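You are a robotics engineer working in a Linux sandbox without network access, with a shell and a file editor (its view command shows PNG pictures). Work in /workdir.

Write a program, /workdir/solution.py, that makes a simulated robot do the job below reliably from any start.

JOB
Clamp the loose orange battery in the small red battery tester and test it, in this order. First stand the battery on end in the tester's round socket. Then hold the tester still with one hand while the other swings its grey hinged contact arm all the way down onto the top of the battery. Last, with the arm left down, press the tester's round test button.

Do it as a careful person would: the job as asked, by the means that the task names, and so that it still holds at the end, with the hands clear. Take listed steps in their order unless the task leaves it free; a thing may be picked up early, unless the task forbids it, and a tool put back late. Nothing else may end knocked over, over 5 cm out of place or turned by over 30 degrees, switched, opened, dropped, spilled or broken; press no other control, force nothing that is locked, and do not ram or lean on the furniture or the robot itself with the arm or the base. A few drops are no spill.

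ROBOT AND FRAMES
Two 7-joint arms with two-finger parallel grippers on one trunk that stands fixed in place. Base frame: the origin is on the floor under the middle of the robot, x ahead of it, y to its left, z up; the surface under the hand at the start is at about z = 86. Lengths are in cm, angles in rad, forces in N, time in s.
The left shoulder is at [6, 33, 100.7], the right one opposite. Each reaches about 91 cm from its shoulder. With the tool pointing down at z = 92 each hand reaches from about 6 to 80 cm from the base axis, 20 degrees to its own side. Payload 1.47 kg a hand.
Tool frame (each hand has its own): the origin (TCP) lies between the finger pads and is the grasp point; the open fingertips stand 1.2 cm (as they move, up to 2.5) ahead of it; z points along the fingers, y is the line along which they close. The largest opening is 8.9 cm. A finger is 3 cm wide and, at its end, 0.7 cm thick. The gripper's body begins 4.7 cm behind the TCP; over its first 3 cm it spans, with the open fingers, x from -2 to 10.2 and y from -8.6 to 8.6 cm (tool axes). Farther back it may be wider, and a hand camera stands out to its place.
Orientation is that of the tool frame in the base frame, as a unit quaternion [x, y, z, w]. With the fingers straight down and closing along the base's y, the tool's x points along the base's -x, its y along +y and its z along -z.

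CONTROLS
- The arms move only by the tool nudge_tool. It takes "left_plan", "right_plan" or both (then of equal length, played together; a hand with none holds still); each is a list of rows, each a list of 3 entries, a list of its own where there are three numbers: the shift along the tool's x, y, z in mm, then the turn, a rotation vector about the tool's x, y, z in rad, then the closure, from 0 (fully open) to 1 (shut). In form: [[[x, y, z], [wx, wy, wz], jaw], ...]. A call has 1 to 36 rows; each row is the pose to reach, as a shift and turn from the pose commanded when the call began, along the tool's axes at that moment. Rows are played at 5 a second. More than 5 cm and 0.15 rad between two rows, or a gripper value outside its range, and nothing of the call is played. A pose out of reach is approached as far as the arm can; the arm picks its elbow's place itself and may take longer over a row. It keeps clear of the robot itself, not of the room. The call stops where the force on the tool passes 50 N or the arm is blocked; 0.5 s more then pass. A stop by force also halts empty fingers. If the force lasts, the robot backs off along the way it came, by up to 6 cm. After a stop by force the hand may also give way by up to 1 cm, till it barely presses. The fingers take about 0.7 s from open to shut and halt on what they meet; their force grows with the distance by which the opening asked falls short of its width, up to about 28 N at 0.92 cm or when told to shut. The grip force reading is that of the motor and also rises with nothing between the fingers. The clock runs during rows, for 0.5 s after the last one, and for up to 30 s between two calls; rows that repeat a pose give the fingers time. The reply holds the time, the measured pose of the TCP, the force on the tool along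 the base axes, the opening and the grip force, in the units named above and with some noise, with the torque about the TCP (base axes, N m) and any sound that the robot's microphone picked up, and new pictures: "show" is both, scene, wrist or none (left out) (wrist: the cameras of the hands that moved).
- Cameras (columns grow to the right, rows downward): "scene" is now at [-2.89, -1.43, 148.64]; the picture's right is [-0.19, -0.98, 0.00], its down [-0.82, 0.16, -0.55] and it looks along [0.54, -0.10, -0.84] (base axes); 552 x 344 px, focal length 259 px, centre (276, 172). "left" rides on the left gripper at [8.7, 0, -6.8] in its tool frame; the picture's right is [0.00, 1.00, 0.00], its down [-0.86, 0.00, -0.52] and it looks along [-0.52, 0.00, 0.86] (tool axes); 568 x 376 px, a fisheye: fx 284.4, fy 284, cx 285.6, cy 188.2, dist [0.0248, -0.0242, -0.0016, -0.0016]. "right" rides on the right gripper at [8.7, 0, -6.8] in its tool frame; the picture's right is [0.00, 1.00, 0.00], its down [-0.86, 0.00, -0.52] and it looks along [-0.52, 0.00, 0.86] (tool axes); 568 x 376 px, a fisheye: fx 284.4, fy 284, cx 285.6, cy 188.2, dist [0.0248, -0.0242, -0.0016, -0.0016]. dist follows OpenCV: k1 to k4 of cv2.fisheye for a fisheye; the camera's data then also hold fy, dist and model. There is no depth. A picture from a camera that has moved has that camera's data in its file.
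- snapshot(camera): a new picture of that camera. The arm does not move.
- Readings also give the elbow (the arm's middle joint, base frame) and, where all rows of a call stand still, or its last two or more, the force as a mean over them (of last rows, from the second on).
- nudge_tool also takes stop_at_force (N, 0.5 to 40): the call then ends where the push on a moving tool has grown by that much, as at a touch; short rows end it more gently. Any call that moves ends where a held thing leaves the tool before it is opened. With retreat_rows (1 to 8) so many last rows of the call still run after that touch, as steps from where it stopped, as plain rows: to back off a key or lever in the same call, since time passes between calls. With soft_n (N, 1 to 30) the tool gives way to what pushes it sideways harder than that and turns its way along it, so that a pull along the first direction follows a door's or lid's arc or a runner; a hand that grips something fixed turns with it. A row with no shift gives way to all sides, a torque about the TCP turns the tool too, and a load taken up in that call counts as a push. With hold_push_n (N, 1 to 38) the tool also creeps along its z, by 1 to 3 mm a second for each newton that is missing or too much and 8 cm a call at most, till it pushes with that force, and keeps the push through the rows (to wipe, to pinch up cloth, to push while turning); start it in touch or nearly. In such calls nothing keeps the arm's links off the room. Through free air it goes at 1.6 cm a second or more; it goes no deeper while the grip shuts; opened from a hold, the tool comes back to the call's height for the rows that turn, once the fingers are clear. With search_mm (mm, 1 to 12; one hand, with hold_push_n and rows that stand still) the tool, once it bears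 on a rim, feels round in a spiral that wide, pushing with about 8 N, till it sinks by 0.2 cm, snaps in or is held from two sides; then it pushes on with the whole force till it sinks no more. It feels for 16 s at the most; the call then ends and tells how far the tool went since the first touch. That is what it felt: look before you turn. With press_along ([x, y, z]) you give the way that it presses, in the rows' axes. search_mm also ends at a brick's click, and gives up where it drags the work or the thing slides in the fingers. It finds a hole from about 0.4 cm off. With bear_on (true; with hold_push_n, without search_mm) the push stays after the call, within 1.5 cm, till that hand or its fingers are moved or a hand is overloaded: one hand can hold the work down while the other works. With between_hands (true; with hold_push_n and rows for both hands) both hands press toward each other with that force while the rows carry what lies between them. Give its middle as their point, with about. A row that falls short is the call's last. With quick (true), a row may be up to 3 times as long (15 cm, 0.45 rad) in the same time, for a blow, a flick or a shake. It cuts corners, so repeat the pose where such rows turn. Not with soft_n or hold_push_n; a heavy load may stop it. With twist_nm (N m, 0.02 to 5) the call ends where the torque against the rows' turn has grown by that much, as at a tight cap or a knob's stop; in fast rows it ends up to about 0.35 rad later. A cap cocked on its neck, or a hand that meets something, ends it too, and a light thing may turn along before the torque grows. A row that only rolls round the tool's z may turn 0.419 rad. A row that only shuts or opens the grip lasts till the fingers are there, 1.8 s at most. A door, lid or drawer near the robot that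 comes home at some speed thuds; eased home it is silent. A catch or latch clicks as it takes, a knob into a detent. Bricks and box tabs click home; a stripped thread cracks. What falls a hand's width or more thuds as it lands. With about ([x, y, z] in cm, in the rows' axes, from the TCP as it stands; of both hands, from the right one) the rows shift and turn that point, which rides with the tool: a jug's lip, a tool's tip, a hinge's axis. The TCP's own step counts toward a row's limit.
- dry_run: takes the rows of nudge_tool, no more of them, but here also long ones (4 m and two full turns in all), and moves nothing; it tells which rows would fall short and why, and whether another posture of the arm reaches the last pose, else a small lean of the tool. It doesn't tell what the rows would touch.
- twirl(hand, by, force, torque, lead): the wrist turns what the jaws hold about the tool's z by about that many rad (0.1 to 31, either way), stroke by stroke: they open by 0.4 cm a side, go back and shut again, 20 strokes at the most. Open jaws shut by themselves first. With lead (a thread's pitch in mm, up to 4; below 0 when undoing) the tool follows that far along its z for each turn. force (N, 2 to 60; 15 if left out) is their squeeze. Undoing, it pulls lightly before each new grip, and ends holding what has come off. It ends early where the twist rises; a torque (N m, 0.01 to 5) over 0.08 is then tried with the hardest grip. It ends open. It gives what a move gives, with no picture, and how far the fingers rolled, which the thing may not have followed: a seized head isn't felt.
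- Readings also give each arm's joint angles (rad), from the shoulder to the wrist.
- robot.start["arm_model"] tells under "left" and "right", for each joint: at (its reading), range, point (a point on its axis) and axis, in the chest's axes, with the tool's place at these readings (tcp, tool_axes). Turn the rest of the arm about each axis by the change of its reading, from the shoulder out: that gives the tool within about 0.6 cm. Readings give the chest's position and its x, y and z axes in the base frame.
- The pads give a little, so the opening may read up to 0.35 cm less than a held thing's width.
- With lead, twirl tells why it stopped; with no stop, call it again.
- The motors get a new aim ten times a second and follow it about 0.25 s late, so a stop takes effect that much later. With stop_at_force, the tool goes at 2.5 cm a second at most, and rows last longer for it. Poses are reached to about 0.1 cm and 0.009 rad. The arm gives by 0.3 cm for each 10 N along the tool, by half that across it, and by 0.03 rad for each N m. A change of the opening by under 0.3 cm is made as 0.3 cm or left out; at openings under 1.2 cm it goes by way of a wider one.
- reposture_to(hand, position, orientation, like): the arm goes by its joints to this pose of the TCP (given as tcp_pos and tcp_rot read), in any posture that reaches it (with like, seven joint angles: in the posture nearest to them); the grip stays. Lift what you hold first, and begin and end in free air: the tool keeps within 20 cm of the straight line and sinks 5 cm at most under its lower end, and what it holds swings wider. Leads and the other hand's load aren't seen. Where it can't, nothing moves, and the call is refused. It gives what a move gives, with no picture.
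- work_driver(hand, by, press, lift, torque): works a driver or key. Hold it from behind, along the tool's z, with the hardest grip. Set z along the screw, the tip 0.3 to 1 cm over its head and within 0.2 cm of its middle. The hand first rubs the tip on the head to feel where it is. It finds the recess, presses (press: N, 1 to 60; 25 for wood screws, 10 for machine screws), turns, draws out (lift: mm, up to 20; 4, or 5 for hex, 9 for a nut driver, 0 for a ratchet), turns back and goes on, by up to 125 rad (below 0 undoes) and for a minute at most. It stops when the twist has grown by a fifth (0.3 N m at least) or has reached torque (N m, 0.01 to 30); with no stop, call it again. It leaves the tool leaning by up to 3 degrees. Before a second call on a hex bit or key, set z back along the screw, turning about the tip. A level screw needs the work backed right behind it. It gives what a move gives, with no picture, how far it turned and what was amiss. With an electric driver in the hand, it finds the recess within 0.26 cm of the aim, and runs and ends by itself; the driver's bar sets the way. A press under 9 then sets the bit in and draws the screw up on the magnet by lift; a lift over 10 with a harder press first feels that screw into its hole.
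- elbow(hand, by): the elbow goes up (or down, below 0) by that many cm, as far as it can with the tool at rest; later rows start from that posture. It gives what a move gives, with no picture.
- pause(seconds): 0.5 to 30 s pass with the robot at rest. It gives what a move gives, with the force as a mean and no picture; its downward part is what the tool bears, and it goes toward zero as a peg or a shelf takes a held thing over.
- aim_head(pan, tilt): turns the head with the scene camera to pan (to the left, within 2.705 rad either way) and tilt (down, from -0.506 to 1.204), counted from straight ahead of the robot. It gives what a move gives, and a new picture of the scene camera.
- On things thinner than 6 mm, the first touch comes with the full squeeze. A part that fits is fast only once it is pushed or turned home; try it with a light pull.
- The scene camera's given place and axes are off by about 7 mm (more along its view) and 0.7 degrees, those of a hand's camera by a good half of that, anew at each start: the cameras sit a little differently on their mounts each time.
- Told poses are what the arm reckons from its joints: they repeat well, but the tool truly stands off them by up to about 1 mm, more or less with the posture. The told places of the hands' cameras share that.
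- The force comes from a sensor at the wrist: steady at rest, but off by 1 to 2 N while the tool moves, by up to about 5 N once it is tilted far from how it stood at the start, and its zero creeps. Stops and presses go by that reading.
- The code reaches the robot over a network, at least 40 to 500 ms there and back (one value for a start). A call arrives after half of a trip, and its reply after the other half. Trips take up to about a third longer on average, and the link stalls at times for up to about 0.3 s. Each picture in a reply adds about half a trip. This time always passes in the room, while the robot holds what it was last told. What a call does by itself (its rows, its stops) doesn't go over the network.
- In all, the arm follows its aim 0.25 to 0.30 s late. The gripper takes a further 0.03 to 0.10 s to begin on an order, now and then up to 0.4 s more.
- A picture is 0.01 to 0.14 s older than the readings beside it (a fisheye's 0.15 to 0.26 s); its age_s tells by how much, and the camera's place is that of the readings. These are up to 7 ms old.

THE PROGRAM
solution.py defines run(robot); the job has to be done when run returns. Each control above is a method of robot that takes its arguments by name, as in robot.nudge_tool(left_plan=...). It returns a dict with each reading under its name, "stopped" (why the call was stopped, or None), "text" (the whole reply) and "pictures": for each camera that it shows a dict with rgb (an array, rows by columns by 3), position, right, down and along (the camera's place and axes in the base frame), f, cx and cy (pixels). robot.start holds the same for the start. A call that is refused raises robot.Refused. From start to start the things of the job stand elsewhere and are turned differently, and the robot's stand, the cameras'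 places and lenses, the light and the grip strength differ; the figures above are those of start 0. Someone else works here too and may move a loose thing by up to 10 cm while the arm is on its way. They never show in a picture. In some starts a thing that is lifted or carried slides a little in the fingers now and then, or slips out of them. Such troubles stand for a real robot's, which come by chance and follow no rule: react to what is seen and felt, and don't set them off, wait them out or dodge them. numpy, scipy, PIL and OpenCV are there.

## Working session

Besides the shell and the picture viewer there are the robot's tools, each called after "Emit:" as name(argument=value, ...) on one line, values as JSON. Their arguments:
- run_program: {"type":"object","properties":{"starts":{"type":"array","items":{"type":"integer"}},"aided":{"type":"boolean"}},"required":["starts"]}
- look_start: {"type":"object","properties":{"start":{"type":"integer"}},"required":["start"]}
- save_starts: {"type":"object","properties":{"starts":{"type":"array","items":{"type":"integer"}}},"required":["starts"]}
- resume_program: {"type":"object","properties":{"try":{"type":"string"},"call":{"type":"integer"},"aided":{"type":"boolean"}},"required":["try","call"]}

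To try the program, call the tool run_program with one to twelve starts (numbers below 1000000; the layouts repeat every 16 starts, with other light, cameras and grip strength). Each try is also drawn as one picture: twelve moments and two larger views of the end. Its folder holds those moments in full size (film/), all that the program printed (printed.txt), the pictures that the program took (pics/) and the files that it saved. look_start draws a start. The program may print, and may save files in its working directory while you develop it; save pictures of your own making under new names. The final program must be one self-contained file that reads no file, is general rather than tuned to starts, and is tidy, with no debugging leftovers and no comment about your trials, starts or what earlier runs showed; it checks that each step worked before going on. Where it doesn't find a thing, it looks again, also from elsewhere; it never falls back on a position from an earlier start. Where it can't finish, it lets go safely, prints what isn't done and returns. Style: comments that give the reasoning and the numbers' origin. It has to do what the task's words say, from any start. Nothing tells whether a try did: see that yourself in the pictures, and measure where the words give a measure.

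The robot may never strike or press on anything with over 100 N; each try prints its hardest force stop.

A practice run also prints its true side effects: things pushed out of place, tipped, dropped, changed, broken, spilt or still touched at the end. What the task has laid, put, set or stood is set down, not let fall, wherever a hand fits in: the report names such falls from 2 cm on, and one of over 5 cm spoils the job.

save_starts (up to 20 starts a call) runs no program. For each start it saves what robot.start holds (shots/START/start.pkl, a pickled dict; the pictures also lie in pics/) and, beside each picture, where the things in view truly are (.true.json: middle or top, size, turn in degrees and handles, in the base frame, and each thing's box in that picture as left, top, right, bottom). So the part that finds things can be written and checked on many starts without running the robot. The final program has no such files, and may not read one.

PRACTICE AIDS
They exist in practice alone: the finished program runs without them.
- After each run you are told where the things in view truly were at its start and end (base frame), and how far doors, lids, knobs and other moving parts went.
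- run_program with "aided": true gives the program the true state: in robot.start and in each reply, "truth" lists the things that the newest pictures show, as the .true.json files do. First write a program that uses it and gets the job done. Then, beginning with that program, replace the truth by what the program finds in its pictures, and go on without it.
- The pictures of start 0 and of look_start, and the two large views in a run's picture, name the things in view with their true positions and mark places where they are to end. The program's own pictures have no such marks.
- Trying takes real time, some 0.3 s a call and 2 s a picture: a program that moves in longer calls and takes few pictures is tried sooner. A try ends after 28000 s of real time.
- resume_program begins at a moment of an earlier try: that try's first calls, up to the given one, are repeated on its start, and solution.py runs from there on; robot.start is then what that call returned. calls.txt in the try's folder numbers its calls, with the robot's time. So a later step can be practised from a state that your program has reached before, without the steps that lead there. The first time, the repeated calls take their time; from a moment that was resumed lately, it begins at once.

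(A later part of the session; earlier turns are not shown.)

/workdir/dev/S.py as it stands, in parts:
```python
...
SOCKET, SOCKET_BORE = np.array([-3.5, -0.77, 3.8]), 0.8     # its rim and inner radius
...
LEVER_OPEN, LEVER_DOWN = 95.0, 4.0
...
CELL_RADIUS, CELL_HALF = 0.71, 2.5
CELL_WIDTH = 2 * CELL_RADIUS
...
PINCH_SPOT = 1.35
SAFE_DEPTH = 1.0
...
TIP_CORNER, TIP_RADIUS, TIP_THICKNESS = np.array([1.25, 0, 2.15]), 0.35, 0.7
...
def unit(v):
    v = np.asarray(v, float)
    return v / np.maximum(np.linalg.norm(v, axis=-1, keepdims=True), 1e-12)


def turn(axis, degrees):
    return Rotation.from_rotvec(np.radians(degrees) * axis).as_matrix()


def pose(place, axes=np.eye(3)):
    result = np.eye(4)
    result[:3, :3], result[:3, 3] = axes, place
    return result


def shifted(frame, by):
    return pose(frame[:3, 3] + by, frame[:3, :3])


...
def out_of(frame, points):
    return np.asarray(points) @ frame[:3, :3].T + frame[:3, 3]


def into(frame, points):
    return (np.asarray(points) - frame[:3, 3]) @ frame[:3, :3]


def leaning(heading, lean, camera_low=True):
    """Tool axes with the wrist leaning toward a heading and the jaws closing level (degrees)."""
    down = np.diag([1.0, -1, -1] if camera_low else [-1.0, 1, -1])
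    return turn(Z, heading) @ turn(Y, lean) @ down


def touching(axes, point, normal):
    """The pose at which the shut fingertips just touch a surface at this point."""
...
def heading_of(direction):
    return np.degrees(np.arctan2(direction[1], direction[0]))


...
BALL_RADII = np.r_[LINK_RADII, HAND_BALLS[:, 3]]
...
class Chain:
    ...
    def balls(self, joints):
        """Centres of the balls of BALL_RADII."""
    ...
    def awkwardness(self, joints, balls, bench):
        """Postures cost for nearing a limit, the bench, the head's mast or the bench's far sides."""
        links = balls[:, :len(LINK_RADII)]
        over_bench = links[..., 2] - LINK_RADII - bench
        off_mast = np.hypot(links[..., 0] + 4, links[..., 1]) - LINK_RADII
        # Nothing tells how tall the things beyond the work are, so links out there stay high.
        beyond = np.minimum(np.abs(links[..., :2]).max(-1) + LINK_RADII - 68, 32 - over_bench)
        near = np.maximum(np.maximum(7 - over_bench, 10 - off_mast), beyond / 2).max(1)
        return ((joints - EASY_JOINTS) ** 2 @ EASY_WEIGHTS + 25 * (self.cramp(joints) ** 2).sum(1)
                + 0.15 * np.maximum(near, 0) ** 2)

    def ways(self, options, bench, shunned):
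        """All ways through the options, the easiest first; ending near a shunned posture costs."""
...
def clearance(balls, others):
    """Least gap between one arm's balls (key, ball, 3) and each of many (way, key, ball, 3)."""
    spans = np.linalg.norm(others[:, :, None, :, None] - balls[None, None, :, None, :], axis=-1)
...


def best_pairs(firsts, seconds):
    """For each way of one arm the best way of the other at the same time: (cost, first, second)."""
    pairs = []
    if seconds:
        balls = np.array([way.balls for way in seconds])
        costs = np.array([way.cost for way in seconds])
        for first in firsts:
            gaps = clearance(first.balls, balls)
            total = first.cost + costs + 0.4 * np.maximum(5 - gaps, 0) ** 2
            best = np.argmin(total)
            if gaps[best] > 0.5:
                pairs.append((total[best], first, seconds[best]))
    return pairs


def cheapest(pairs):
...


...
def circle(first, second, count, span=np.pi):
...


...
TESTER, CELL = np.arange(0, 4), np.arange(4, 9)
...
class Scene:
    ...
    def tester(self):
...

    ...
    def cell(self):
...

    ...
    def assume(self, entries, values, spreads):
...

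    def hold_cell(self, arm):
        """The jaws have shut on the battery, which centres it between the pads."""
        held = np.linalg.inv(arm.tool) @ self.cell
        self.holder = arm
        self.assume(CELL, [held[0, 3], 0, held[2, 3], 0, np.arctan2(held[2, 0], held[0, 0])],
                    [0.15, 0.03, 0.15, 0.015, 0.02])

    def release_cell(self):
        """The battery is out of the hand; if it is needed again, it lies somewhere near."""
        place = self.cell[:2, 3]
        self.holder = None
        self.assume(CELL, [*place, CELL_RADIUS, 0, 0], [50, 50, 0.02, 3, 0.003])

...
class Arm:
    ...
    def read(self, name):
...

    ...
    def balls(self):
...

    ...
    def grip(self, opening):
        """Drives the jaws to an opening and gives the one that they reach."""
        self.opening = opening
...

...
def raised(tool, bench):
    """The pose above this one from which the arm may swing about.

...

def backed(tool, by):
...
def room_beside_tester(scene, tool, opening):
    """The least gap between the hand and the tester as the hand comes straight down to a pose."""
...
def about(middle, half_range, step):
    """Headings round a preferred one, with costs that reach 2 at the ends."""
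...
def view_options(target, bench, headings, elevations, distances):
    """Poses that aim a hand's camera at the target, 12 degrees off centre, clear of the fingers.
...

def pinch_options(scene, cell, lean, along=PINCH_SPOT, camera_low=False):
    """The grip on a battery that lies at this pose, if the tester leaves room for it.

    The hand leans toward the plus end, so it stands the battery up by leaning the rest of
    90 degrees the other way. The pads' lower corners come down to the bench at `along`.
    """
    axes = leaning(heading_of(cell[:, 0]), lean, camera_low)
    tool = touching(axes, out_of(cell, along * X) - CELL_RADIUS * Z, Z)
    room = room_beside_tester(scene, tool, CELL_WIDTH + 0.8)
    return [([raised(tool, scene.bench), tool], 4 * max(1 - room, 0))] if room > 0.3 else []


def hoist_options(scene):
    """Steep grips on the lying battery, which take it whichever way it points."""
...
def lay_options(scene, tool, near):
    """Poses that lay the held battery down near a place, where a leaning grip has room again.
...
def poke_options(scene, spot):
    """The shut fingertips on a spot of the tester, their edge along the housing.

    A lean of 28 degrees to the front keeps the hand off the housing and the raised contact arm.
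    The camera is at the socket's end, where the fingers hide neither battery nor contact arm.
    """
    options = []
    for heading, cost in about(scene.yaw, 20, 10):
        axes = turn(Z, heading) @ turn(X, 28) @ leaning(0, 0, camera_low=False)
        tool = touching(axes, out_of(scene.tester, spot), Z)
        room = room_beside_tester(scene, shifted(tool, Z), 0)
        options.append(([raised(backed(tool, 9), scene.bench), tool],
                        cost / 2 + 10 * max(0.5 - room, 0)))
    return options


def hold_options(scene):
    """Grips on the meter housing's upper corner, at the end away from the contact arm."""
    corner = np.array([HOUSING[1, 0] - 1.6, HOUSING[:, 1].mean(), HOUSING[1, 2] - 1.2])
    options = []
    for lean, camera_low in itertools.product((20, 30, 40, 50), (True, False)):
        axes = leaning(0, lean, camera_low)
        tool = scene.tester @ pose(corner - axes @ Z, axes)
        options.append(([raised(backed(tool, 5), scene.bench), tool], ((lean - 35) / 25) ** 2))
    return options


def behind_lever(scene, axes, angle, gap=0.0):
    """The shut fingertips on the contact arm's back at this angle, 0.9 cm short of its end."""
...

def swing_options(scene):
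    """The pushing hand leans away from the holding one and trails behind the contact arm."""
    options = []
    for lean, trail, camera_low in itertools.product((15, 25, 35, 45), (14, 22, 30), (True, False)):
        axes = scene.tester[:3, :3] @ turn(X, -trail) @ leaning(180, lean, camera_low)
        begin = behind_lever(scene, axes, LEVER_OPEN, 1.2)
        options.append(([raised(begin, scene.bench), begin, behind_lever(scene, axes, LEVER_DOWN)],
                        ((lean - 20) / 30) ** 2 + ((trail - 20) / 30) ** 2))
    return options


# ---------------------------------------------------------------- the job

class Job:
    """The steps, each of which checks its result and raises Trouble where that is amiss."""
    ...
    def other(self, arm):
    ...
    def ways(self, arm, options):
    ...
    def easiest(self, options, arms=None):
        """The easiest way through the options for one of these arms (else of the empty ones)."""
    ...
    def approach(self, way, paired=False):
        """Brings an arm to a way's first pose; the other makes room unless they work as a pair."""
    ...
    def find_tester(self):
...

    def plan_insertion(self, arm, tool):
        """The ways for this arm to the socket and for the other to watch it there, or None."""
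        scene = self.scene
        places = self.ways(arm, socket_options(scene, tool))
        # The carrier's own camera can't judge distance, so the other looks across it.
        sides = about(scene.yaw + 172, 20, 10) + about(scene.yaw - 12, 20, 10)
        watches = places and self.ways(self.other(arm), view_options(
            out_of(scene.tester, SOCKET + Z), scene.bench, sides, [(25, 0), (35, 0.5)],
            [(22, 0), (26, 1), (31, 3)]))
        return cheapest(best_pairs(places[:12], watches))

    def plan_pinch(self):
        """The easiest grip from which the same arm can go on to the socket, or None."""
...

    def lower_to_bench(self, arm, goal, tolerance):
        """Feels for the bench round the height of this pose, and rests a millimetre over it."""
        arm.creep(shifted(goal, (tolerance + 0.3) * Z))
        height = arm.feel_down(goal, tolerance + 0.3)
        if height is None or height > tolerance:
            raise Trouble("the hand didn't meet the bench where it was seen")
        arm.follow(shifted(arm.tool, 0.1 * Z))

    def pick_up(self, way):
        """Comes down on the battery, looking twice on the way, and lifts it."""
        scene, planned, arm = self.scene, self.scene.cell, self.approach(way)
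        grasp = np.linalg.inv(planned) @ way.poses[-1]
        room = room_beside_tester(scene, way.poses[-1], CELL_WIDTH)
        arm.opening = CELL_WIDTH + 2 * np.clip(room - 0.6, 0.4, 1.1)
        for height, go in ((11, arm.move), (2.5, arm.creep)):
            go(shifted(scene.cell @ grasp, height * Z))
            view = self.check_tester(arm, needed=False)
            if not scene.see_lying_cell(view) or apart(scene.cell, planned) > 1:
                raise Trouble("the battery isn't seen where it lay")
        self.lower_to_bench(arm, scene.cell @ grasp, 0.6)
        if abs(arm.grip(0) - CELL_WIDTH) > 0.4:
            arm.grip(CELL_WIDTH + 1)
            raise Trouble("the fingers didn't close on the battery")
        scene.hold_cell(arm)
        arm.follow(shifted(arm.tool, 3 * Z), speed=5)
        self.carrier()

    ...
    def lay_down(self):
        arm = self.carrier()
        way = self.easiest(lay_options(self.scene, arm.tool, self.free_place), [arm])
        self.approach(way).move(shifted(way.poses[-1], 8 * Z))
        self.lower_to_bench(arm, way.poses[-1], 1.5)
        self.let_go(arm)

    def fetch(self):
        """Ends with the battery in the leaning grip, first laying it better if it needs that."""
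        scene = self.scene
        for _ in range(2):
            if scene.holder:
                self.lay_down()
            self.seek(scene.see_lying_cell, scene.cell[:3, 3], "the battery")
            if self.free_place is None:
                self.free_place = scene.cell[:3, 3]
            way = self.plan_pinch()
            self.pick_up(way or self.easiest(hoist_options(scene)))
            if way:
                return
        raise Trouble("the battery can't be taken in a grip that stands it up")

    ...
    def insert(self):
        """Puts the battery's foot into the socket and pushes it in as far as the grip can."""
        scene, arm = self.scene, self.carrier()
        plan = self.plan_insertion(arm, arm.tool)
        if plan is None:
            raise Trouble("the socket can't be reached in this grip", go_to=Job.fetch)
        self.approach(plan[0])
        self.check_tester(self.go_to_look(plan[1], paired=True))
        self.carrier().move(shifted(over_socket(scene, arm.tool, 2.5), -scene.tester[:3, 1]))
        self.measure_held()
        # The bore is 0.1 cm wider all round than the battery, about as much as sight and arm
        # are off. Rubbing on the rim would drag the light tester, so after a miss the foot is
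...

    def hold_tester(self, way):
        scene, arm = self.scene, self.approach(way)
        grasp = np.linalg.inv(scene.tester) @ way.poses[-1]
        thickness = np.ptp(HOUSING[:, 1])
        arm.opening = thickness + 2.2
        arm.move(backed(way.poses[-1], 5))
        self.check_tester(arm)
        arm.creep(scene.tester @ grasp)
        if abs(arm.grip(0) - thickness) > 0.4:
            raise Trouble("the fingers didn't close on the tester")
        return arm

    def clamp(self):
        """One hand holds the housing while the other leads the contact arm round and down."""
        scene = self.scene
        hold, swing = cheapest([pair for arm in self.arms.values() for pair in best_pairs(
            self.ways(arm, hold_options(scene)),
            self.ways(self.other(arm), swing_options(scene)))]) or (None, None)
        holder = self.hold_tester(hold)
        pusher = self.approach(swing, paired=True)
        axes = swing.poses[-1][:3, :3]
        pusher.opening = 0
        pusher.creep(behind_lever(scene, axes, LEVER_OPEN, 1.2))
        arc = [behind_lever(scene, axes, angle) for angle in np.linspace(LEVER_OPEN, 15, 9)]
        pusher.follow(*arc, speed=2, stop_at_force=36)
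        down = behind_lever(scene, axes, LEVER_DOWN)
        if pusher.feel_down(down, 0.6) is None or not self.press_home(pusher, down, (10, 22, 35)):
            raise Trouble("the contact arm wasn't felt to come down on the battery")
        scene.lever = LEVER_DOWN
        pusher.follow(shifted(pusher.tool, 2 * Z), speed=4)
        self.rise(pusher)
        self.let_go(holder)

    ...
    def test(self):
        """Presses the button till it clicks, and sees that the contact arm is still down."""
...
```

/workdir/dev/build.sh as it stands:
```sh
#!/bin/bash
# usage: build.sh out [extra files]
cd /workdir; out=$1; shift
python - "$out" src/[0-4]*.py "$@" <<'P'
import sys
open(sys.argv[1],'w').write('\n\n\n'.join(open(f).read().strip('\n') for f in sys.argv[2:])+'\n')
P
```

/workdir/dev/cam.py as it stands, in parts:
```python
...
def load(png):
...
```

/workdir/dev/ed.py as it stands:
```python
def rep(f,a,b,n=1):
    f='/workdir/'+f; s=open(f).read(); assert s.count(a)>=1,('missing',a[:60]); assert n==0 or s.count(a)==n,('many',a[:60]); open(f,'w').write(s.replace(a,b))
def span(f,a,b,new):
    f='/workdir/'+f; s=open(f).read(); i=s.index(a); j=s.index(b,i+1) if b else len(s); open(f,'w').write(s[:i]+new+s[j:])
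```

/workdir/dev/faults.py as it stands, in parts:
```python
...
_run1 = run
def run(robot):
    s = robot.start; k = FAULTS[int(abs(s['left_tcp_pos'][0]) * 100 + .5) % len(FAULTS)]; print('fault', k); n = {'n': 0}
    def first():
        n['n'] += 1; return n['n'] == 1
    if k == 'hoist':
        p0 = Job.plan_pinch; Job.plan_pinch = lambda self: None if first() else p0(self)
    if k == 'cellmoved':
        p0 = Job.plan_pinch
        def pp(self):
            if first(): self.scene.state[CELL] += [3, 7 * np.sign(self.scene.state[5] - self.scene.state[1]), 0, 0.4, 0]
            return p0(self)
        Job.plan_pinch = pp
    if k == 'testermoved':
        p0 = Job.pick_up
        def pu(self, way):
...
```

```bash
cd /workdir/dev && cat > t10.py <<'E'
from cam import *
import S,time,sys,io,contextlib
class R:
    Refused=Exception
rng=np.random.default_rng(int(sys.argv[1])); n=0; bad=0
for s in range(16):
    R.start=pickle.load(open(f'/workdir/shots/{s}/start.pkl','rb'))
    j=S.Job(R); j.find_tester(); sc=j.scene; s0=sc.state.copy()
    for k in range(int(sys.argv[2])):
        sc.state=s0.copy(); sc.lever=95; a=rng.uniform(0,6.28); d=rng.uniform(6,10)*np.array([np.cos(a),np.sin(a)])
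        if k%3==2: sc.state[4:6]+=d; sc.state[7]+=rng.uniform(-3.14,3.14)
        else: sc.state[:2]+=d; sc.state[3]+=rng.uniform(-.3,.3)
        loc=S.into(sc.tester,S.out_of(sc.cell,np.linspace(-2.5,2.5,5)[:,None]*S.X)); gap=np.linalg.norm(loc-np.clip(loc,*S.PLATE),axis=1).min()-.7
        if gap<0: continue
        p=j.plan_pinch(); h=None
        if not p:
            h=j.easiest(S.hoist_options(sc)); l=None
            if h:
                l=j.easiest(S.lay_options(sc,h.poses[-1],sc.cell[:3,3]),[j.arms[h.side]])
                if l:
                    c=l.poses[-1]@np.linalg.inv(h.poses[-1])@sc.cell; sc.state[4:6]=c[:2,3]; sc.state[7]=np.radians(S.heading_of(c[:,0])); p=j.plan_pinch()
        q=j.plan_insertion(j.arms[p.side],p.poses[-1]) if p else (None,None)
        seat=j.easiest(S.poke_options(sc,S.CELL_TOP))
        c=S.cheapest([pair for arm in j.arms.values() for pair in S.best_pairs(j.ways(arm,S.hold_options(sc)),j.ways(j.other(arm),S.swing_options(sc)))]) or (None,None)
        sc.lever=4; b=j.easiest(S.poke_options(sc,S.BUTTON)); W=(p,*q,seat,*c,b); n+=1
        if not all(W) or max(w.cost for w in W)>8:
            bad+=not all(W); print(s,sc.state[:2].round(),round(sc.yaw),sc.state[4:6].round(),round(np.degrees(sc.state[7])),'gap %.1f'%gap,'hoist' if h else '',' '.join(f'{w.side[0]}{w.cost:.1f}' if w else 'NONE' for w in W),flush=True)
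print(n,bad)
E
(timeout 570 python t10.py 1 6 > /tmp/a.txt &  timeout 570 python t10.py 2 6 > /tmp/b.txt; wait); cat /tmp/a.txt /tmp/b.txt
```

```text
0 [35.  1.] -174 [38.  7.] 180 gap 1.6  NONE NONE NONE l0.3 l0.6 r0.2 r0.3
2 [49. -4.] -142 [37.  2.] 181 gap 6.6  r0.9 r1.3 l4.4 r0.2 NONE NONE r0.2
2 [50. -3.] -129 [37.  2.] 181 gap 6.5  r0.9 r0.3 l2.6 r0.2 NONE NONE r0.2
2 [47.  2.] -134 [37.  2.] 181 gap 1.6  r0.9 r0.4 l2.9 r0.3 NONE NONE r0.2
4 [ 56. -12.] -12 [43.  6.] 179 gap 14.9  r0.9 r0.4 l1.7 r1.1 NONE NONE r1.5
4 [59. -6.] -1 [43.  6.] 179 gap 11.7  r0.9 r0.4 l1.6 r1.5 NONE NONE r2.0
4 [50.  2.] -25 [43.  6.] 179 gap 0.9  l1.2 l0.5 r2.7 r0.4 NONE NONE r0.8
4 [ 53. -13.] -4 [43.  6.] 179 gap 15.0  r0.9 r0.4 l1.6 r1.0 NONE NONE r1.4
6 [59. -4.] 33 [43. 12.] 180 gap 17.6  r0.8 r1.5 l0.9 r1.0 NONE NONE r3.2
6 [59. -1.] 50 [43. 12.] 180 gap 15.0  r0.8 r1.6 l3.7 r2.6 l1.3 r1.9 NONE
7 [ 35. -13.] 190 [37.  7.] 179 gap 15.1  r0.8 r0.7 l10.6 r0.1 l0.4 r1.0 r0.2
11 [43. -0.] 129 [42.  7.] 179 gap 0.1  NONE NONE NONE l0.3 l1.3 r0.5 l0.2
12 [47. -2.] -144 [37. 12.] 180 gap 12.0  r0.8 r0.6 l4.4 r0.3 NONE NONE r0.2
13 [35. -7.] 10 [38.  2.] 180 gap 3.7  NONE NONE NONE r0.6 r0.3 l0.8 r1.0
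15 [37. -4.] -11 [41.  3.] 330 gap 3.0  NONE NONE NONE l0.4 r0.3 l0.6 l0.6
90 14
1 [47. -3.] -165 [33. 21.] 180 gap 21.5 hoist NONE NONE NONE l0.3 l0.5 r1.0 r0.3
2 [47. -2.] -134 [37.  2.] 181 gap 3.9  r0.9 r0.3 l2.8 r0.2 NONE NONE r0.2
4 [57. -7.] -32 [43.  6.] 179 gap 11.5  r0.9 r0.8 l1.4 r0.4 NONE NONE r0.8
6 [62. -1.] 45 [43. 12.] 180 gap 17.1  r0.8 r1.8 l2.4 r5.2 NONE NONE NONE
6 [59. -1.] 45 [43. 12.] 180 gap 14.5  r0.8 r1.4 l2.4 r2.3 NONE NONE NONE
8 [40.  5.] -138 [42. 12.] 180 gap 1.2  NONE NONE NONE r0.3 r1.0 l0.6 r0.3
9 [48. -4.] 91 [37.  7.] 180 gap 7.3  r0.8 r1.1 l1.4 r3.7 l0.4 r0.8 NONE
13 [37. -5.] -1 [38.  2.] 180 gap 2.6  NONE NONE NONE l0.6 r0.4 l1.0 r0.8
85 8
```

```bash
cd /workdir/dev && cat > t11.py <<'E'
from cam import *
import S,time,sys,itertools
np.set_printoptions(precision=2,suppress=True)
class R: Refused=Exception
R.start=pickle.load(open(f'/workdir/shots/0/start.pkl','rb')); j=S.Job(R); sc=j.scene
print(j.arms['left'].chain.low,j.arms['left'].chain.high)
for x,y,yaw in ((49,-4,-142),(47,2,-134),(56,-12,-12),(50,2,-25),(59,-4,33),(62,-1,45),(41.7,-5.9,-141),(50,-6.5,-15),(46.9,-2.9,-166)):
    sc.state[:4]=x,y,86,np.radians(yaw); out=[]
    for arm in j.arms.values():
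        H=j.ways(arm,S.hold_options(sc)); W=j.ways(j.other(arm),S.swing_options(sc))
        g=max([S.clearance(h.balls,np.array([w.balls for w in W])).max() for h in H]) if H and W else np.nan
        g2=max([S.clearance(h.balls[1:],np.array([w.balls for w in W])).max() for h in H]) if H and W else np.nan
        out.append(f'{arm.side[0]}hold {len(H)} {len(W)} gap {g:.1f} {g2:.1f}')
    print(x,y,yaw,*out)
E
python t11.py
```

```text
[-3.05 -2.02 -3.05 -0.05 -3.05 -1.66 -3.05] [3.05 2.06 3.05 3.16 3.05 3.11 3.05]
49 -4 -142 lhold 36 0 gap nan nan rhold 44 0 gap nan nan
47 2 -134 lhold 32 0 gap nan nan rhold 43 2 gap 4.2 4.2
56 -12 -12 lhold 0 108 gap nan nan rhold 0 99 gap nan nan
50 2 -25 lhold 0 81 gap nan nan rhold 0 123 gap nan nan
59 -4 33 lhold 0 112 gap nan nan rhold 0 106 gap nan nan
62 -1 45 lhold 0 89 gap nan nan rhold 0 96 gap nan nan
41.7 -5.9 -141 lhold 36 53 gap 3.0 3.3 rhold 47 0 gap nan nan
50 -6.5 -15 lhold 0 108 gap nan nan rhold 0 102 gap nan nan
46.9 -2.9 -166 lhold 36 44 gap 3.4 3.6 rhold 42 0 gap nan nan
```

```bash
cd /workdir/dev && cp -r ../src /tmp/src_022 && python - <<'E'
from ed import *
J='src/50_job.py'; P='src/45_plans.py'; V='src/30_vision.py'; K='src/20_kin.py'
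span(P,"def pinch_options(","def hold_options(",'''def bench_options(scene, tool, width, cost):
    """This grip on something that wide, if the tester leaves room to open 0.4 cm a side."""
    room = room_beside_tester(scene, tool, width + 0.8)
    return [([raised(tool, scene.bench), tool], cost + 4 * max(1 - room, 0))] if room > 0.25 else []


def pinch_options(scene, cell, lean, along=PINCH_SPOT, camera_low=False, cost=0.0):
    """The grip across a battery that lies at this pose.

    The hand leans toward the plus end, so it stands the battery up by leaning the rest of
    90 degrees the other way. The pads' lower corners come down to the bench at `along`.
    """
    axes = leaning(heading_of(cell[:, 0]), lean, camera_low)
    tool = touching(axes, out_of(cell, along * X) - CELL_RADIUS * Z, Z)
    return bench_options(scene, tool, CELL_WIDTH, cost)


def hoist_options(scene):
    """Steep grips on the lying battery, which take it whichever way it points.

    Close by the tester only a grip on its two ends has room, with the edge of the pads.
    """
    cell, options = scene.cell, []
    for lean, along, low in itertools.product((0, -20, 20, -40, 40), (0, -1.4, 1.4), (True, False)):
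        options += pinch_options(scene, cell, lean, along, low, abs(lean) / 15 + abs(along))
    for side, lean, low in itertools.product((90, -90), (0, 8), (True, False)):
        away = heading_of(cell[:, 0]) + side
        tool = touching(leaning(away, lean, low), cell[:3, 3] - CELL_RADIUS * Z, Z)
        tip = out_of(tool, TIP_CORNER[2] * Z)
        tool = shifted(tool, (cell[:3, 3] - tip) * [1, 1, 0] + 0.8 * turn(Z, away) @ X)
        options += bench_options(scene, tool, 2 * CELL_HALF, 3 + lean / 4)
    return options


def resting_places(scene, near):
    """Poses for the battery on the bench, the nearest to a place first.

    With its plus end toward the robot, the leaning grip is easy to reach.
    """
    return [pose(np.r_[near[:2], scene.bench + CELL_RADIUS] + offset, turn(Z, heading))
            for offset in (0 * X, *5 * circle(X, Y, 6), *10 * circle(X, Y, 6))
            for heading in (180, 215, 145)]


def lay_options(scene, tool, cell):
    """Poses that lay the battery, held by this tool, down at that pose, either side up."""
    goals = [cell @ pose(0, turn(X, roll)) @ np.linalg.inv(scene.cell) @ tool for roll in (0, 180)]
    return [([raised(goal, scene.bench), goal], 0) for goal in goals
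            if goal[2, 2] < 0 and room_beside_tester(scene, goal, 2 * CELL_HALF + 1) > 1]


def over_socket(scene, tool, height, cell=None):
    """The pose that stands the battery, held by this tool, upright and this high over the rim."""
    cell = scene.cell if cell is None else cell
    axis = np.cross(cell[:3, 0], Z)
    righting = turn(unit(axis), np.degrees(np.arctan2(np.linalg.norm(axis), cell[2, 0])))
    from_foot = tool[:3, 3] - out_of(cell, -CELL_HALF * X)
    return pose(out_of(scene.tester, SOCKET + height * Z) + righting @ from_foot,
                righting @ tool[:3, :3])


def socket_options(scene, tool, cell):
    """The hand over the socket; it leans out to the front, since the post stands right behind."""
    upright = over_socket(scene, tool, -SAFE_DEPTH, cell)
    rim = pose(out_of(scene.tester, SOCKET))
    options = []
    for heading, cost in about(scene.yaw - 95, 40, 10):
        swing = turn(Z, heading - heading_of(-upright[:3, 2]))
        goal = rim @ pose(0, swing) @ np.linalg.inv(rim) @ upright
        if room_beside_tester(scene, goal, CELL_WIDTH + 1) > 0:
            options.append(([raised(goal, scene.bench), goal], 2 * cost))
    return options


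def poke_options(scene, spot):
    """The shut fingertips on a spot of the tester.

    Best is their edge along the housing, with the hand rolled 28 degrees to the front to clear it.
    The camera is then at the socket's end, where the fingers hide neither battery nor contact arm.
    Where that is out of reach, the hand stands straighter with its narrow side to the housing.
    """
    options = []
    for heading, roll, lean in itertools.product((-20, -10, 0, 10, 20, 45, 70, 90), (28, 14, 0),
                                                 (0, -15, 15)):
        axes = turn(Z, scene.yaw + heading) @ turn(X, roll) @ leaning(0, lean, camera_low=False)
        tool = touching(axes, out_of(scene.tester, spot), Z)
        room = room_beside_tester(scene, shifted(tool, Z), 0)
        if room > 0.25:
            options.append(([raised(backed(tool, 9), scene.bench), tool],
                            abs(heading) / 30 + abs(lean) / 6 + 6 * max(0.8 - room, 0)))
    return options


''')
rep(P,"itertools.product((20, 30, 40, 50), (True, False))","itertools.product((-15, 0, 10, 20, 30, 40, 50, 60), (True, False))")
rep(P,'''    for lean, trail, camera_low in itertools.product((15, 25, 35, 45), (14, 22, 30), (True, False)):
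''','''    for lean, trail, camera_low in itertools.product((-10, 0, 15, 25, 35, 45, 55), (6, 14, 22, 30),
                                                     (True, False)):
''')
rep(K,'''        near = np.maximum(np.maximum(7 - over_bench, 10 - off_mast), beyond / 2).max(1)
''','''        camera_height = balls[:, -1:, 2] - BALL_RADII[-1] - bench
        near = np.hstack([7 - over_bench, 10 - off_mast, beyond / 2, 10 - 2 * camera_height]).max(1)
''')
span(V,"    def hold_cell(self, arm):","    def release_cell(",'''    def hold_cell(self, arm):
        """The jaws have shut on the battery's sides or ends, which centres and squares it."""
        held = np.linalg.inv(arm.tool) @ self.cell
        endwise = round(held[1, 0])
        rise = 0 if endwise else np.arctan2(held[2, 0], held[0, 0])
        self.holder = arm
        self.assume(CELL, [held[0, 3], 0, held[2, 3], endwise * np.pi / 2, rise],
                    [0.15, 0.03, 0.15, 0.015, 0.02])

''')
span(J,"    def plan_insertion(","    def lower_to_bench(",'''    def plan_insertion(self, arm, tool, cell):
        """The ways for this arm to the socket and for the other to watch it there, or None."""
        scene = self.scene
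        places = self.ways(arm, socket_options(scene, tool, cell))
        # The carrier's own camera can't judge distance, so the other looks across it.
        sides = about(scene.yaw + 172, 20, 10) + about(scene.yaw - 12, 20, 10)
        watches = places and self.ways(self.other(arm), view_options(
            out_of(scene.tester, SOCKET + Z), scene.bench, sides, [(25, 0), (35, 0.5)],
            [(22, 0), (26, 1), (31, 3)]))
        return cheapest(best_pairs(places[:18], watches))

    def plan_pinch(self, cell):
        """The easiest grip on a lying battery from which that arm reaches the socket, or None."""
        scene, plans = self.scene, []
        for arm, lean in itertools.product(self.arms.values(), (55, 45)):
            for pick in self.ways(arm, pinch_options(scene, cell, lean))[:1]:
                for place in self.ways(arm, socket_options(scene, pick.poses[-1], cell))[:1]:
                    plans.append((pick.cost + place.cost + (55 - lean) / 10, pick))
        for _, pick in sorted(plans, key=lambda plan: plan[0]):
            if self.plan_insertion(self.arms[pick.side], pick.poses[-1], cell):
                return pick
        return None

    def plan_laying(self, arm, tool):
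        """A way to lay the held battery down, if possible where it can be pinched for the socket."""
        first = None
        for cell in resting_places(self.scene, self.free_place):
            way = self.easiest(lay_options(self.scene, tool, cell), [arm])
            if way and self.plan_pinch(cell):
                return way
            first = first or way
        return first

''')
rep(J,'''        room = room_beside_tester(scene, way.poses[-1], CELL_WIDTH)
        arm.opening = CELL_WIDTH + 2 * np.clip(room - 0.6, 0.4, 1.1)
''','''        width = 2 * CELL_HALF if round(grasp[0, 1]) else CELL_WIDTH
        room = room_beside_tester(scene, way.poses[-1], width)
        arm.opening = width + 2 * np.clip(room - 0.6, 0.4, 1.1)
''')
rep(J,'''        if abs(arm.grip(0) - CELL_WIDTH) > 0.4:
            arm.grip(CELL_WIDTH + 1)
''','''        if abs(arm.grip(0) - width) > 0.4:
            arm.grip(width + 1)
''')
rep(J,"way = self.easiest(lay_options(self.scene, arm.tool, self.free_place), [arm])","way = self.plan_laying(arm, arm.tool)")
rep(J,"way = self.plan_pinch()","way = self.plan_pinch(scene.cell)")
rep(J,"plan = self.plan_insertion(arm, arm.tool)","plan = self.plan_insertion(arm, arm.tool, scene.cell)")
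rep('dev/t10.py','j.plan_pinch()','j.plan_pinch(sc.cell)',0)
rep('dev/t10.py','p.poses[-1]) if p','p.poses[-1],sc.cell) if p')
rep('dev/t10.py',"l=j.easiest(S.lay_options(sc,h.poses[-1],sc.cell[:3,3]),[j.arms[h.side]])","j.free_place=sc.cell[:3,3]; l=j.plan_laying(j.arms[h.side],h.poses[-1])")
rep('dev/t2.py','j.plan_pinch()','j.plan_pinch(sc.cell)'); rep('dev/t2.py','p.side],p.poses[-1])','p.side],p.poses[-1],sc.cell)')
E
./build.sh dev/S.py src/50_job.py; (timeout 570 python t10.py 1 6 > /tmp/a.txt &  timeout 570 python t10.py 2 6 > /tmp/b.txt; wait); cat /tmp/a.txt /tmp/b.txt
```

```text
4 [59. -6.] -1 [43.  6.] 179 gap 11.7  r0.9 r0.4 l1.6 r3.3 NONE NONE r2.0
6 [59. -4.] 33 [43. 12.] 180 gap 17.6  r0.8 r1.5 l0.9 r2.8 NONE NONE r3.2
90 2
4 [57. -7.] -32 [43.  6.] 179 gap 11.5  r0.9 r0.8 l1.4 r2.2 NONE NONE r0.9
6 [62. -1.] 45 [43. 12.] 180 gap 17.1  r0.8 r1.8 l2.4 r4.5 NONE NONE r4.3
85 2
```

```bash
cd /workdir/dev && sed -i 's/^for x,y,yaw in .*/for x,y,yaw in ((59,-6,-1),(59,-4,33),(57,-7,-32),(62,-1,45),(56,-12,-12),(50,-6.5,-15),(56,-3,-166)):/' t11.py && sed -i "s/gap {g:.1f} {g2:.1f}')/gap {g:.1f} {g2:.1f} {sorted({int(round(np.degrees(np.arcsin(-h.poses[-1][:3,2]@sc.tester[:3,0])))) for h in H})}')/" t11.py && python t11.py; python t2.py
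```

```text
[-3.05 -2.02 -3.05 -0.05 -3.05 -1.66 -3.05] [3.05 2.06 3.05 3.16 3.05 3.11 3.05]
59 -6 -1 lhold 9 198 gap -5.5 -5.5 [-15] rhold 18 244 gap -0.3 -0.3 [-15, 0]
59 -4 33 lhold 9 230 gap -3.6 -3.6 [-15] rhold 12 248 gap -2.6 -2.6 [-15, 0]
57 -7 -32 lhold 8 162 gap -5.9 -5.9 [-15] rhold 18 204 gap 0.4 0.4 [-15, 0]
62 -1 45 lhold 8 218 gap -3.6 -3.6 [-15] rhold 9 224 gap -5.4 -5.4 [-15]
56 -12 -12 lhold 9 234 gap -6.3 -6.3 [-15] rhold 27 230 gap 1.6 1.6 [-15, 0, 10]
50 -6.5 -15 lhold 18 243 gap -3.1 -3.1 [-15, 0] rhold 27 243 gap 1.6 1.6 [-15, 0, 10]
56 -3 -166 lhold 63 58 gap 2.6 4.0 [0, 10, 20, 30, 40, 50, 60] rhold 78 0 gap nan nan [-15, 0, 10, 20, 30, 40, 50, 60]
0 -168 r0.8 r0.8 l5.8 r1.9 l0.5 r1.7 r0.2 room 0.57 0.51 1.21 3.1
1 -165 l2.2 l0.6 r1.6 l2.0 l0.5 r1.0 r0.3 room 0.57 0.51 1.21 2.8
2 -141 r0.9 r0.2 l2.7 r1.9 r1.2 l1.0 r0.2 room 0.79 0.51 1.21 4.3
3 -78 r0.9 r0.5 l1.4 r2.1 r0.4 l0.3 r0.5 room 0.79 0.51 1.21 3.5
4 -15 r0.9 r0.5 l1.8 r2.5 r1.1 l1.1 r1.3 room 0.79 0.51 1.21 3.5
5 112 r0.8 r0.2 l1.7 r2.0 l1.1 r0.7 r0.3 room 0.79 0.51 1.21 3.6
6 41 r0.8 r1.7 l1.5 r2.2 l0.8 r1.6 r0.9 room 0.79 0.51 1.21 3.2
7 176 r0.8 r0.9 l2.3 r2.0 l0.5 r0.5 r0.2 room 0.57 0.51 1.21 3.3
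8 -137 r0.8 r0.5 l2.0 r2.0 r1.1 l0.7 r0.2 room 0.79 0.51 1.21 3.1
9 82 r1.2 r0.3 l1.3 r2.1 l0.5 r0.6 r0.5 room 0.79 0.51 1.21 3.7
10 -32 r0.8 r1.4 l2.6 l2.1 r0.4 l0.9 l0.4 room 0.79 0.51 1.21 3.6
11 138 l1.1 l0.7 r1.0 l2.3 l1.0 r0.5 l0.3 room 0.79 0.51 1.21 3.0
12 -150 r0.8 r1.3 l2.9 r2.0 r0.9 l0.7 r0.2 room 0.57 0.51 1.21 2.6
13 2 r0.9 r0.8 l2.0 r2.4 r0.2 l0.8 r0.8 room 0.79 0.51 1.21 3.6
14 -38 r0.8 r1.7 l3.0 l2.1 r0.3 l1.0 l0.4 room 0.79 0.51 1.21 5.8
15 -11 r0.8 r1.0 l1.6 l2.2 r0.3 l0.6 l0.6 room 0.79 0.51 1.21 4.4
```

```bash
cd /workdir/dev && python - <<'E'
from ed import *
P='src/45_plans.py'
rep(P,"6 * max(0.8 - room, 0)","10 * max(0.5 - room, 0)")
span(P,"def swing_options(",None,'''def swing_options(scene):
    """The pushing hand leans away from the holding one and trails behind the contact arm."""
    options = []
    for lean, trail, low in itertools.product((-10, 0, 15, 25, 35, 45, 55), (6, 14, 22, 30, 42),
                                              (True, False)):
        axes = scene.tester[:3, :3] @ turn(X, -trail) @ leaning(180, lean, low)
        begin = behind_lever(scene, axes, LEVER_OPEN, 1.2)
        # Trailing far without a lean would bring the finger's linkage down on the post.
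        if trail <= 30 or lean >= 25:
            options.append(([raised(begin, scene.bench), begin,
                             behind_lever(scene, axes, LEVER_DOWN)],
                            ((lean - 20) / 30) ** 2 + ((trail - 20) / 20) ** 2))
    return options
''')
s=open('t2.py').read()+'''    def ang(w): 
        a=sc.tester[:3,:3].T@w.poses[-1][:3,:3]; return '%d/%d/%d'%(S.heading_of(a[:,0]),round(np.degrees(np.arcsin(-a[0,2]))),round(np.degrees(np.arctan2(-a[1,2],-a[2,2]))))
    print('      ',*[ang(w) for w in (q[0],seat,*c,b)])
'''
open('t2b.py','w').write(s)
E
./build.sh dev/S.py src/50_job.py; python t11.py | cut -c1-120;  python t2b.py | grep '^   '
```

```text
[-3.05 -2.02 -3.05 -0.05 -3.05 -1.66 -3.05] [3.05 2.06 3.05 3.16 3.05 3.11 3.05]
59 -6 -1 lhold 9 234 gap -5.5 -5.5 [-15] rhold 18 271 gap 0.3 0.3 [-15, 0]
59 -4 33 lhold 9 271 gap -3.6 -3.6 [-15] rhold 12 278 gap -2.4 -2.4 [-15, 0]
57 -7 -32 lhold 8 180 gap -5.0 -5.0 [-15] rhold 18 247 gap 0.4 0.4 [-15, 0]
62 -1 45 lhold 8 258 gap -3.6 -3.6 [-15] rhold 9 255 gap -4.5 -4.5 [-15]
56 -12 -12 lhold 9 270 gap -6.3 -6.3 [-15] rhold 27 253 gap 1.6 1.6 [-15, 0, 10]
50 -6.5 -15 lhold 18 279 gap -3.0 -2.7 [-15, 0] rhold 27 285 gap 1.6 1.6 [-15, 0, 10]
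56 -3 -166 lhold 63 58 gap 2.6 4.0 [0, 10, 20, 30, 40, 50, 60] rhold 78 0 gap nan nan [-15, 0, 10, 20, 30, 40, 50, 60]
       -104/-9/-34 -180/0/-28 0/40/0 -173/-25/14 -180/0/-14
       -105/-9/-34 -180/0/-28 0/40/0 -166/-25/30 180/0/-14
       -95/-3/-35 180/0/-28 0/30/0 -175/-35/6 -180/0/-14
       -95/-3/-35 -180/0/-28 0/40/0 -173/-25/14 -180/0/-14
       -94/-3/-35 180/0/-28 0/20/0 -175/-35/6 170/-2/-14
       -95/-3/-35 -180/0/-28 0/30/0 -170/-35/14 -180/0/-14
       -95/-3/-35 -180/0/-28 0/30/0 -165/-35/22 180/0/-14
       -105/-9/-34 -180/0/-28 0/30/0 -170/-35/14 -180/0/-14
       -85/3/-35 180/0/-28 0/30/0 -170/-35/14 -180/0/-14
       -95/-3/-35 180/0/-28 0/40/0 -173/-25/14 -180/0/-14
       -84/3/-35 180/0/-28 0/40/0 -173/-25/14 -180/0/-14
       -84/3/-35 -180/0/-28 0/40/0 -170/-35/14 180/0/-14
       -75/9/-34 180/0/-28 0/30/0 -177/-25/6 180/0/-14
       -84/3/-35 -180/0/-28 0/30/0 -170/-35/14 180/0/-14
       -84/3/-35 -180/0/-28 0/40/0 -173/-25/14 -180/0/-14
       -85/3/-35 180/0/-28 0/30/0 -173/-25/14 -180/0/-14
```

```bash
cd /workdir/dev && python - <<'E'
from ed import *
P='src/45_plans.py'; K='src/20_kin.py'; J='src/50_job.py'
span(P,"def swing_options(",None,'''def swing_options(scene):
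    """The pushing hand leans away from the holding one and trails behind the contact arm."""
    options = []
    for lean, trail, low in itertools.product((-10, 0, 15, 25, 35, 45, 55), (6, 14, 22, 30),
                                              (True, False)):
        axes = scene.tester[:3, :3] @ turn(X, -trail) @ leaning(180, lean, low)
        begin = behind_lever(scene, axes, LEVER_OPEN, 1.2)
        options.append(([raised(begin, scene.bench), begin, behind_lever(scene, axes, LEVER_DOWN)],
                        ((lean - 20) / 30) ** 2 + ((trail - 20) / 20) ** 2))
    return options
''')
span(P,"        if room > 0.25:\n            options.append(([raised(backed(tool, 9)","def hold_options",'''        if room > 0.25:
            cost = abs(heading) / 30 + (28 - roll) / 20 + abs(lean) / 6 + 10 * max(0.5 - room, 0)
            options.append(([raised(backed(tool, 9), scene.bench), tool], cost))
    return options


''')
rep(K,"def best_pairs(firsts, seconds):","def best_pairs(firsts, seconds, least_gap=0.5):")
rep(K,"gaps[best] > 0.5","gaps[best] > least_gap")
span(J,"    def hold_tester(","        scene, arm = self.scene, self.approach(way)\n        grasp = np.linalg.inv(scene.tester)",'''    def plan_clamping(self):
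        """The ways of the holding hand and of the pushing one."""
        scene, pairs = self.scene, []
        for arm in self.arms.values():
            # The balls are generous and the robot keeps clear of itself, so as a last resort
            # they may overlap.
            pairs += best_pairs(self.ways(arm, hold_options(scene)),
                                self.ways(self.other(arm), swing_options(scene)), least_gap=-4)
        return cheapest(pairs) or (None, None)

    def hold_tester(self, way):
''')
span(J,"        hold, swing = cheapest([pair","        holder = self.hold_tester(hold)","        hold, swing = self.plan_clamping()\n")
rep('dev/faults.py',"Job.plan_pinch = lambda self: None if first() else p0(self)","Job.plan_pinch = lambda self, c: None if first() else p0(self, c)")
s=open('faults.py').read()
s=s[:s.index("    if k == 'cellmoved'")].replace("if k == 'hoist':","if k in ('hoist', 'ends', 'ends8'):")+'''    G = globals()
    def only(name, test):
        f = G[name]; G[name] = lambda scene, *a: [o for o in f(scene, *a) if test(scene.tester[:3, :3].T @ o[0][-1][:3, :3], o, scene)] or f(scene, *a)
    if k == 'ends': only('hoist_options', lambda a, o, sc: abs(o[0][-1][:3, 1] @ sc.cell[:3, 0]) > .9)
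    if k == 'ends8': only('hoist_options', lambda a, o, sc: abs(o[0][-1][:3, 1] @ sc.cell[:3, 0]) > .9 and a[2, 2] > -.999)
    if k == 'ends': only('poke_options', lambda a, o, sc: a[1, 0] < -.9)
    if k == 'ends8': only('poke_options', lambda a, o, sc: a[1, 0] < -.6 and abs(a[2, 0]) > .2)
    if k == 'ends': only('hold_options', lambda a, o, sc: a[0, 2] > .2)
    if k == 'ends8': only('swing_options', lambda a, o, sc: a[0, 2] < .05)
    _run1(robot)
'''
open('faults2.py','w').write(s)
E
./build.sh dev/S.py src/50_job.py; (echo "FAULTS = ['ends','ends8','ends8','ends','ends8','ends']"; cat faults2.py) > /tmp/f.py; ./build.sh solution.py src/50_job.py dev/trace.py /tmp/f.py; python -c "import S"
```

```text
(no output)
```

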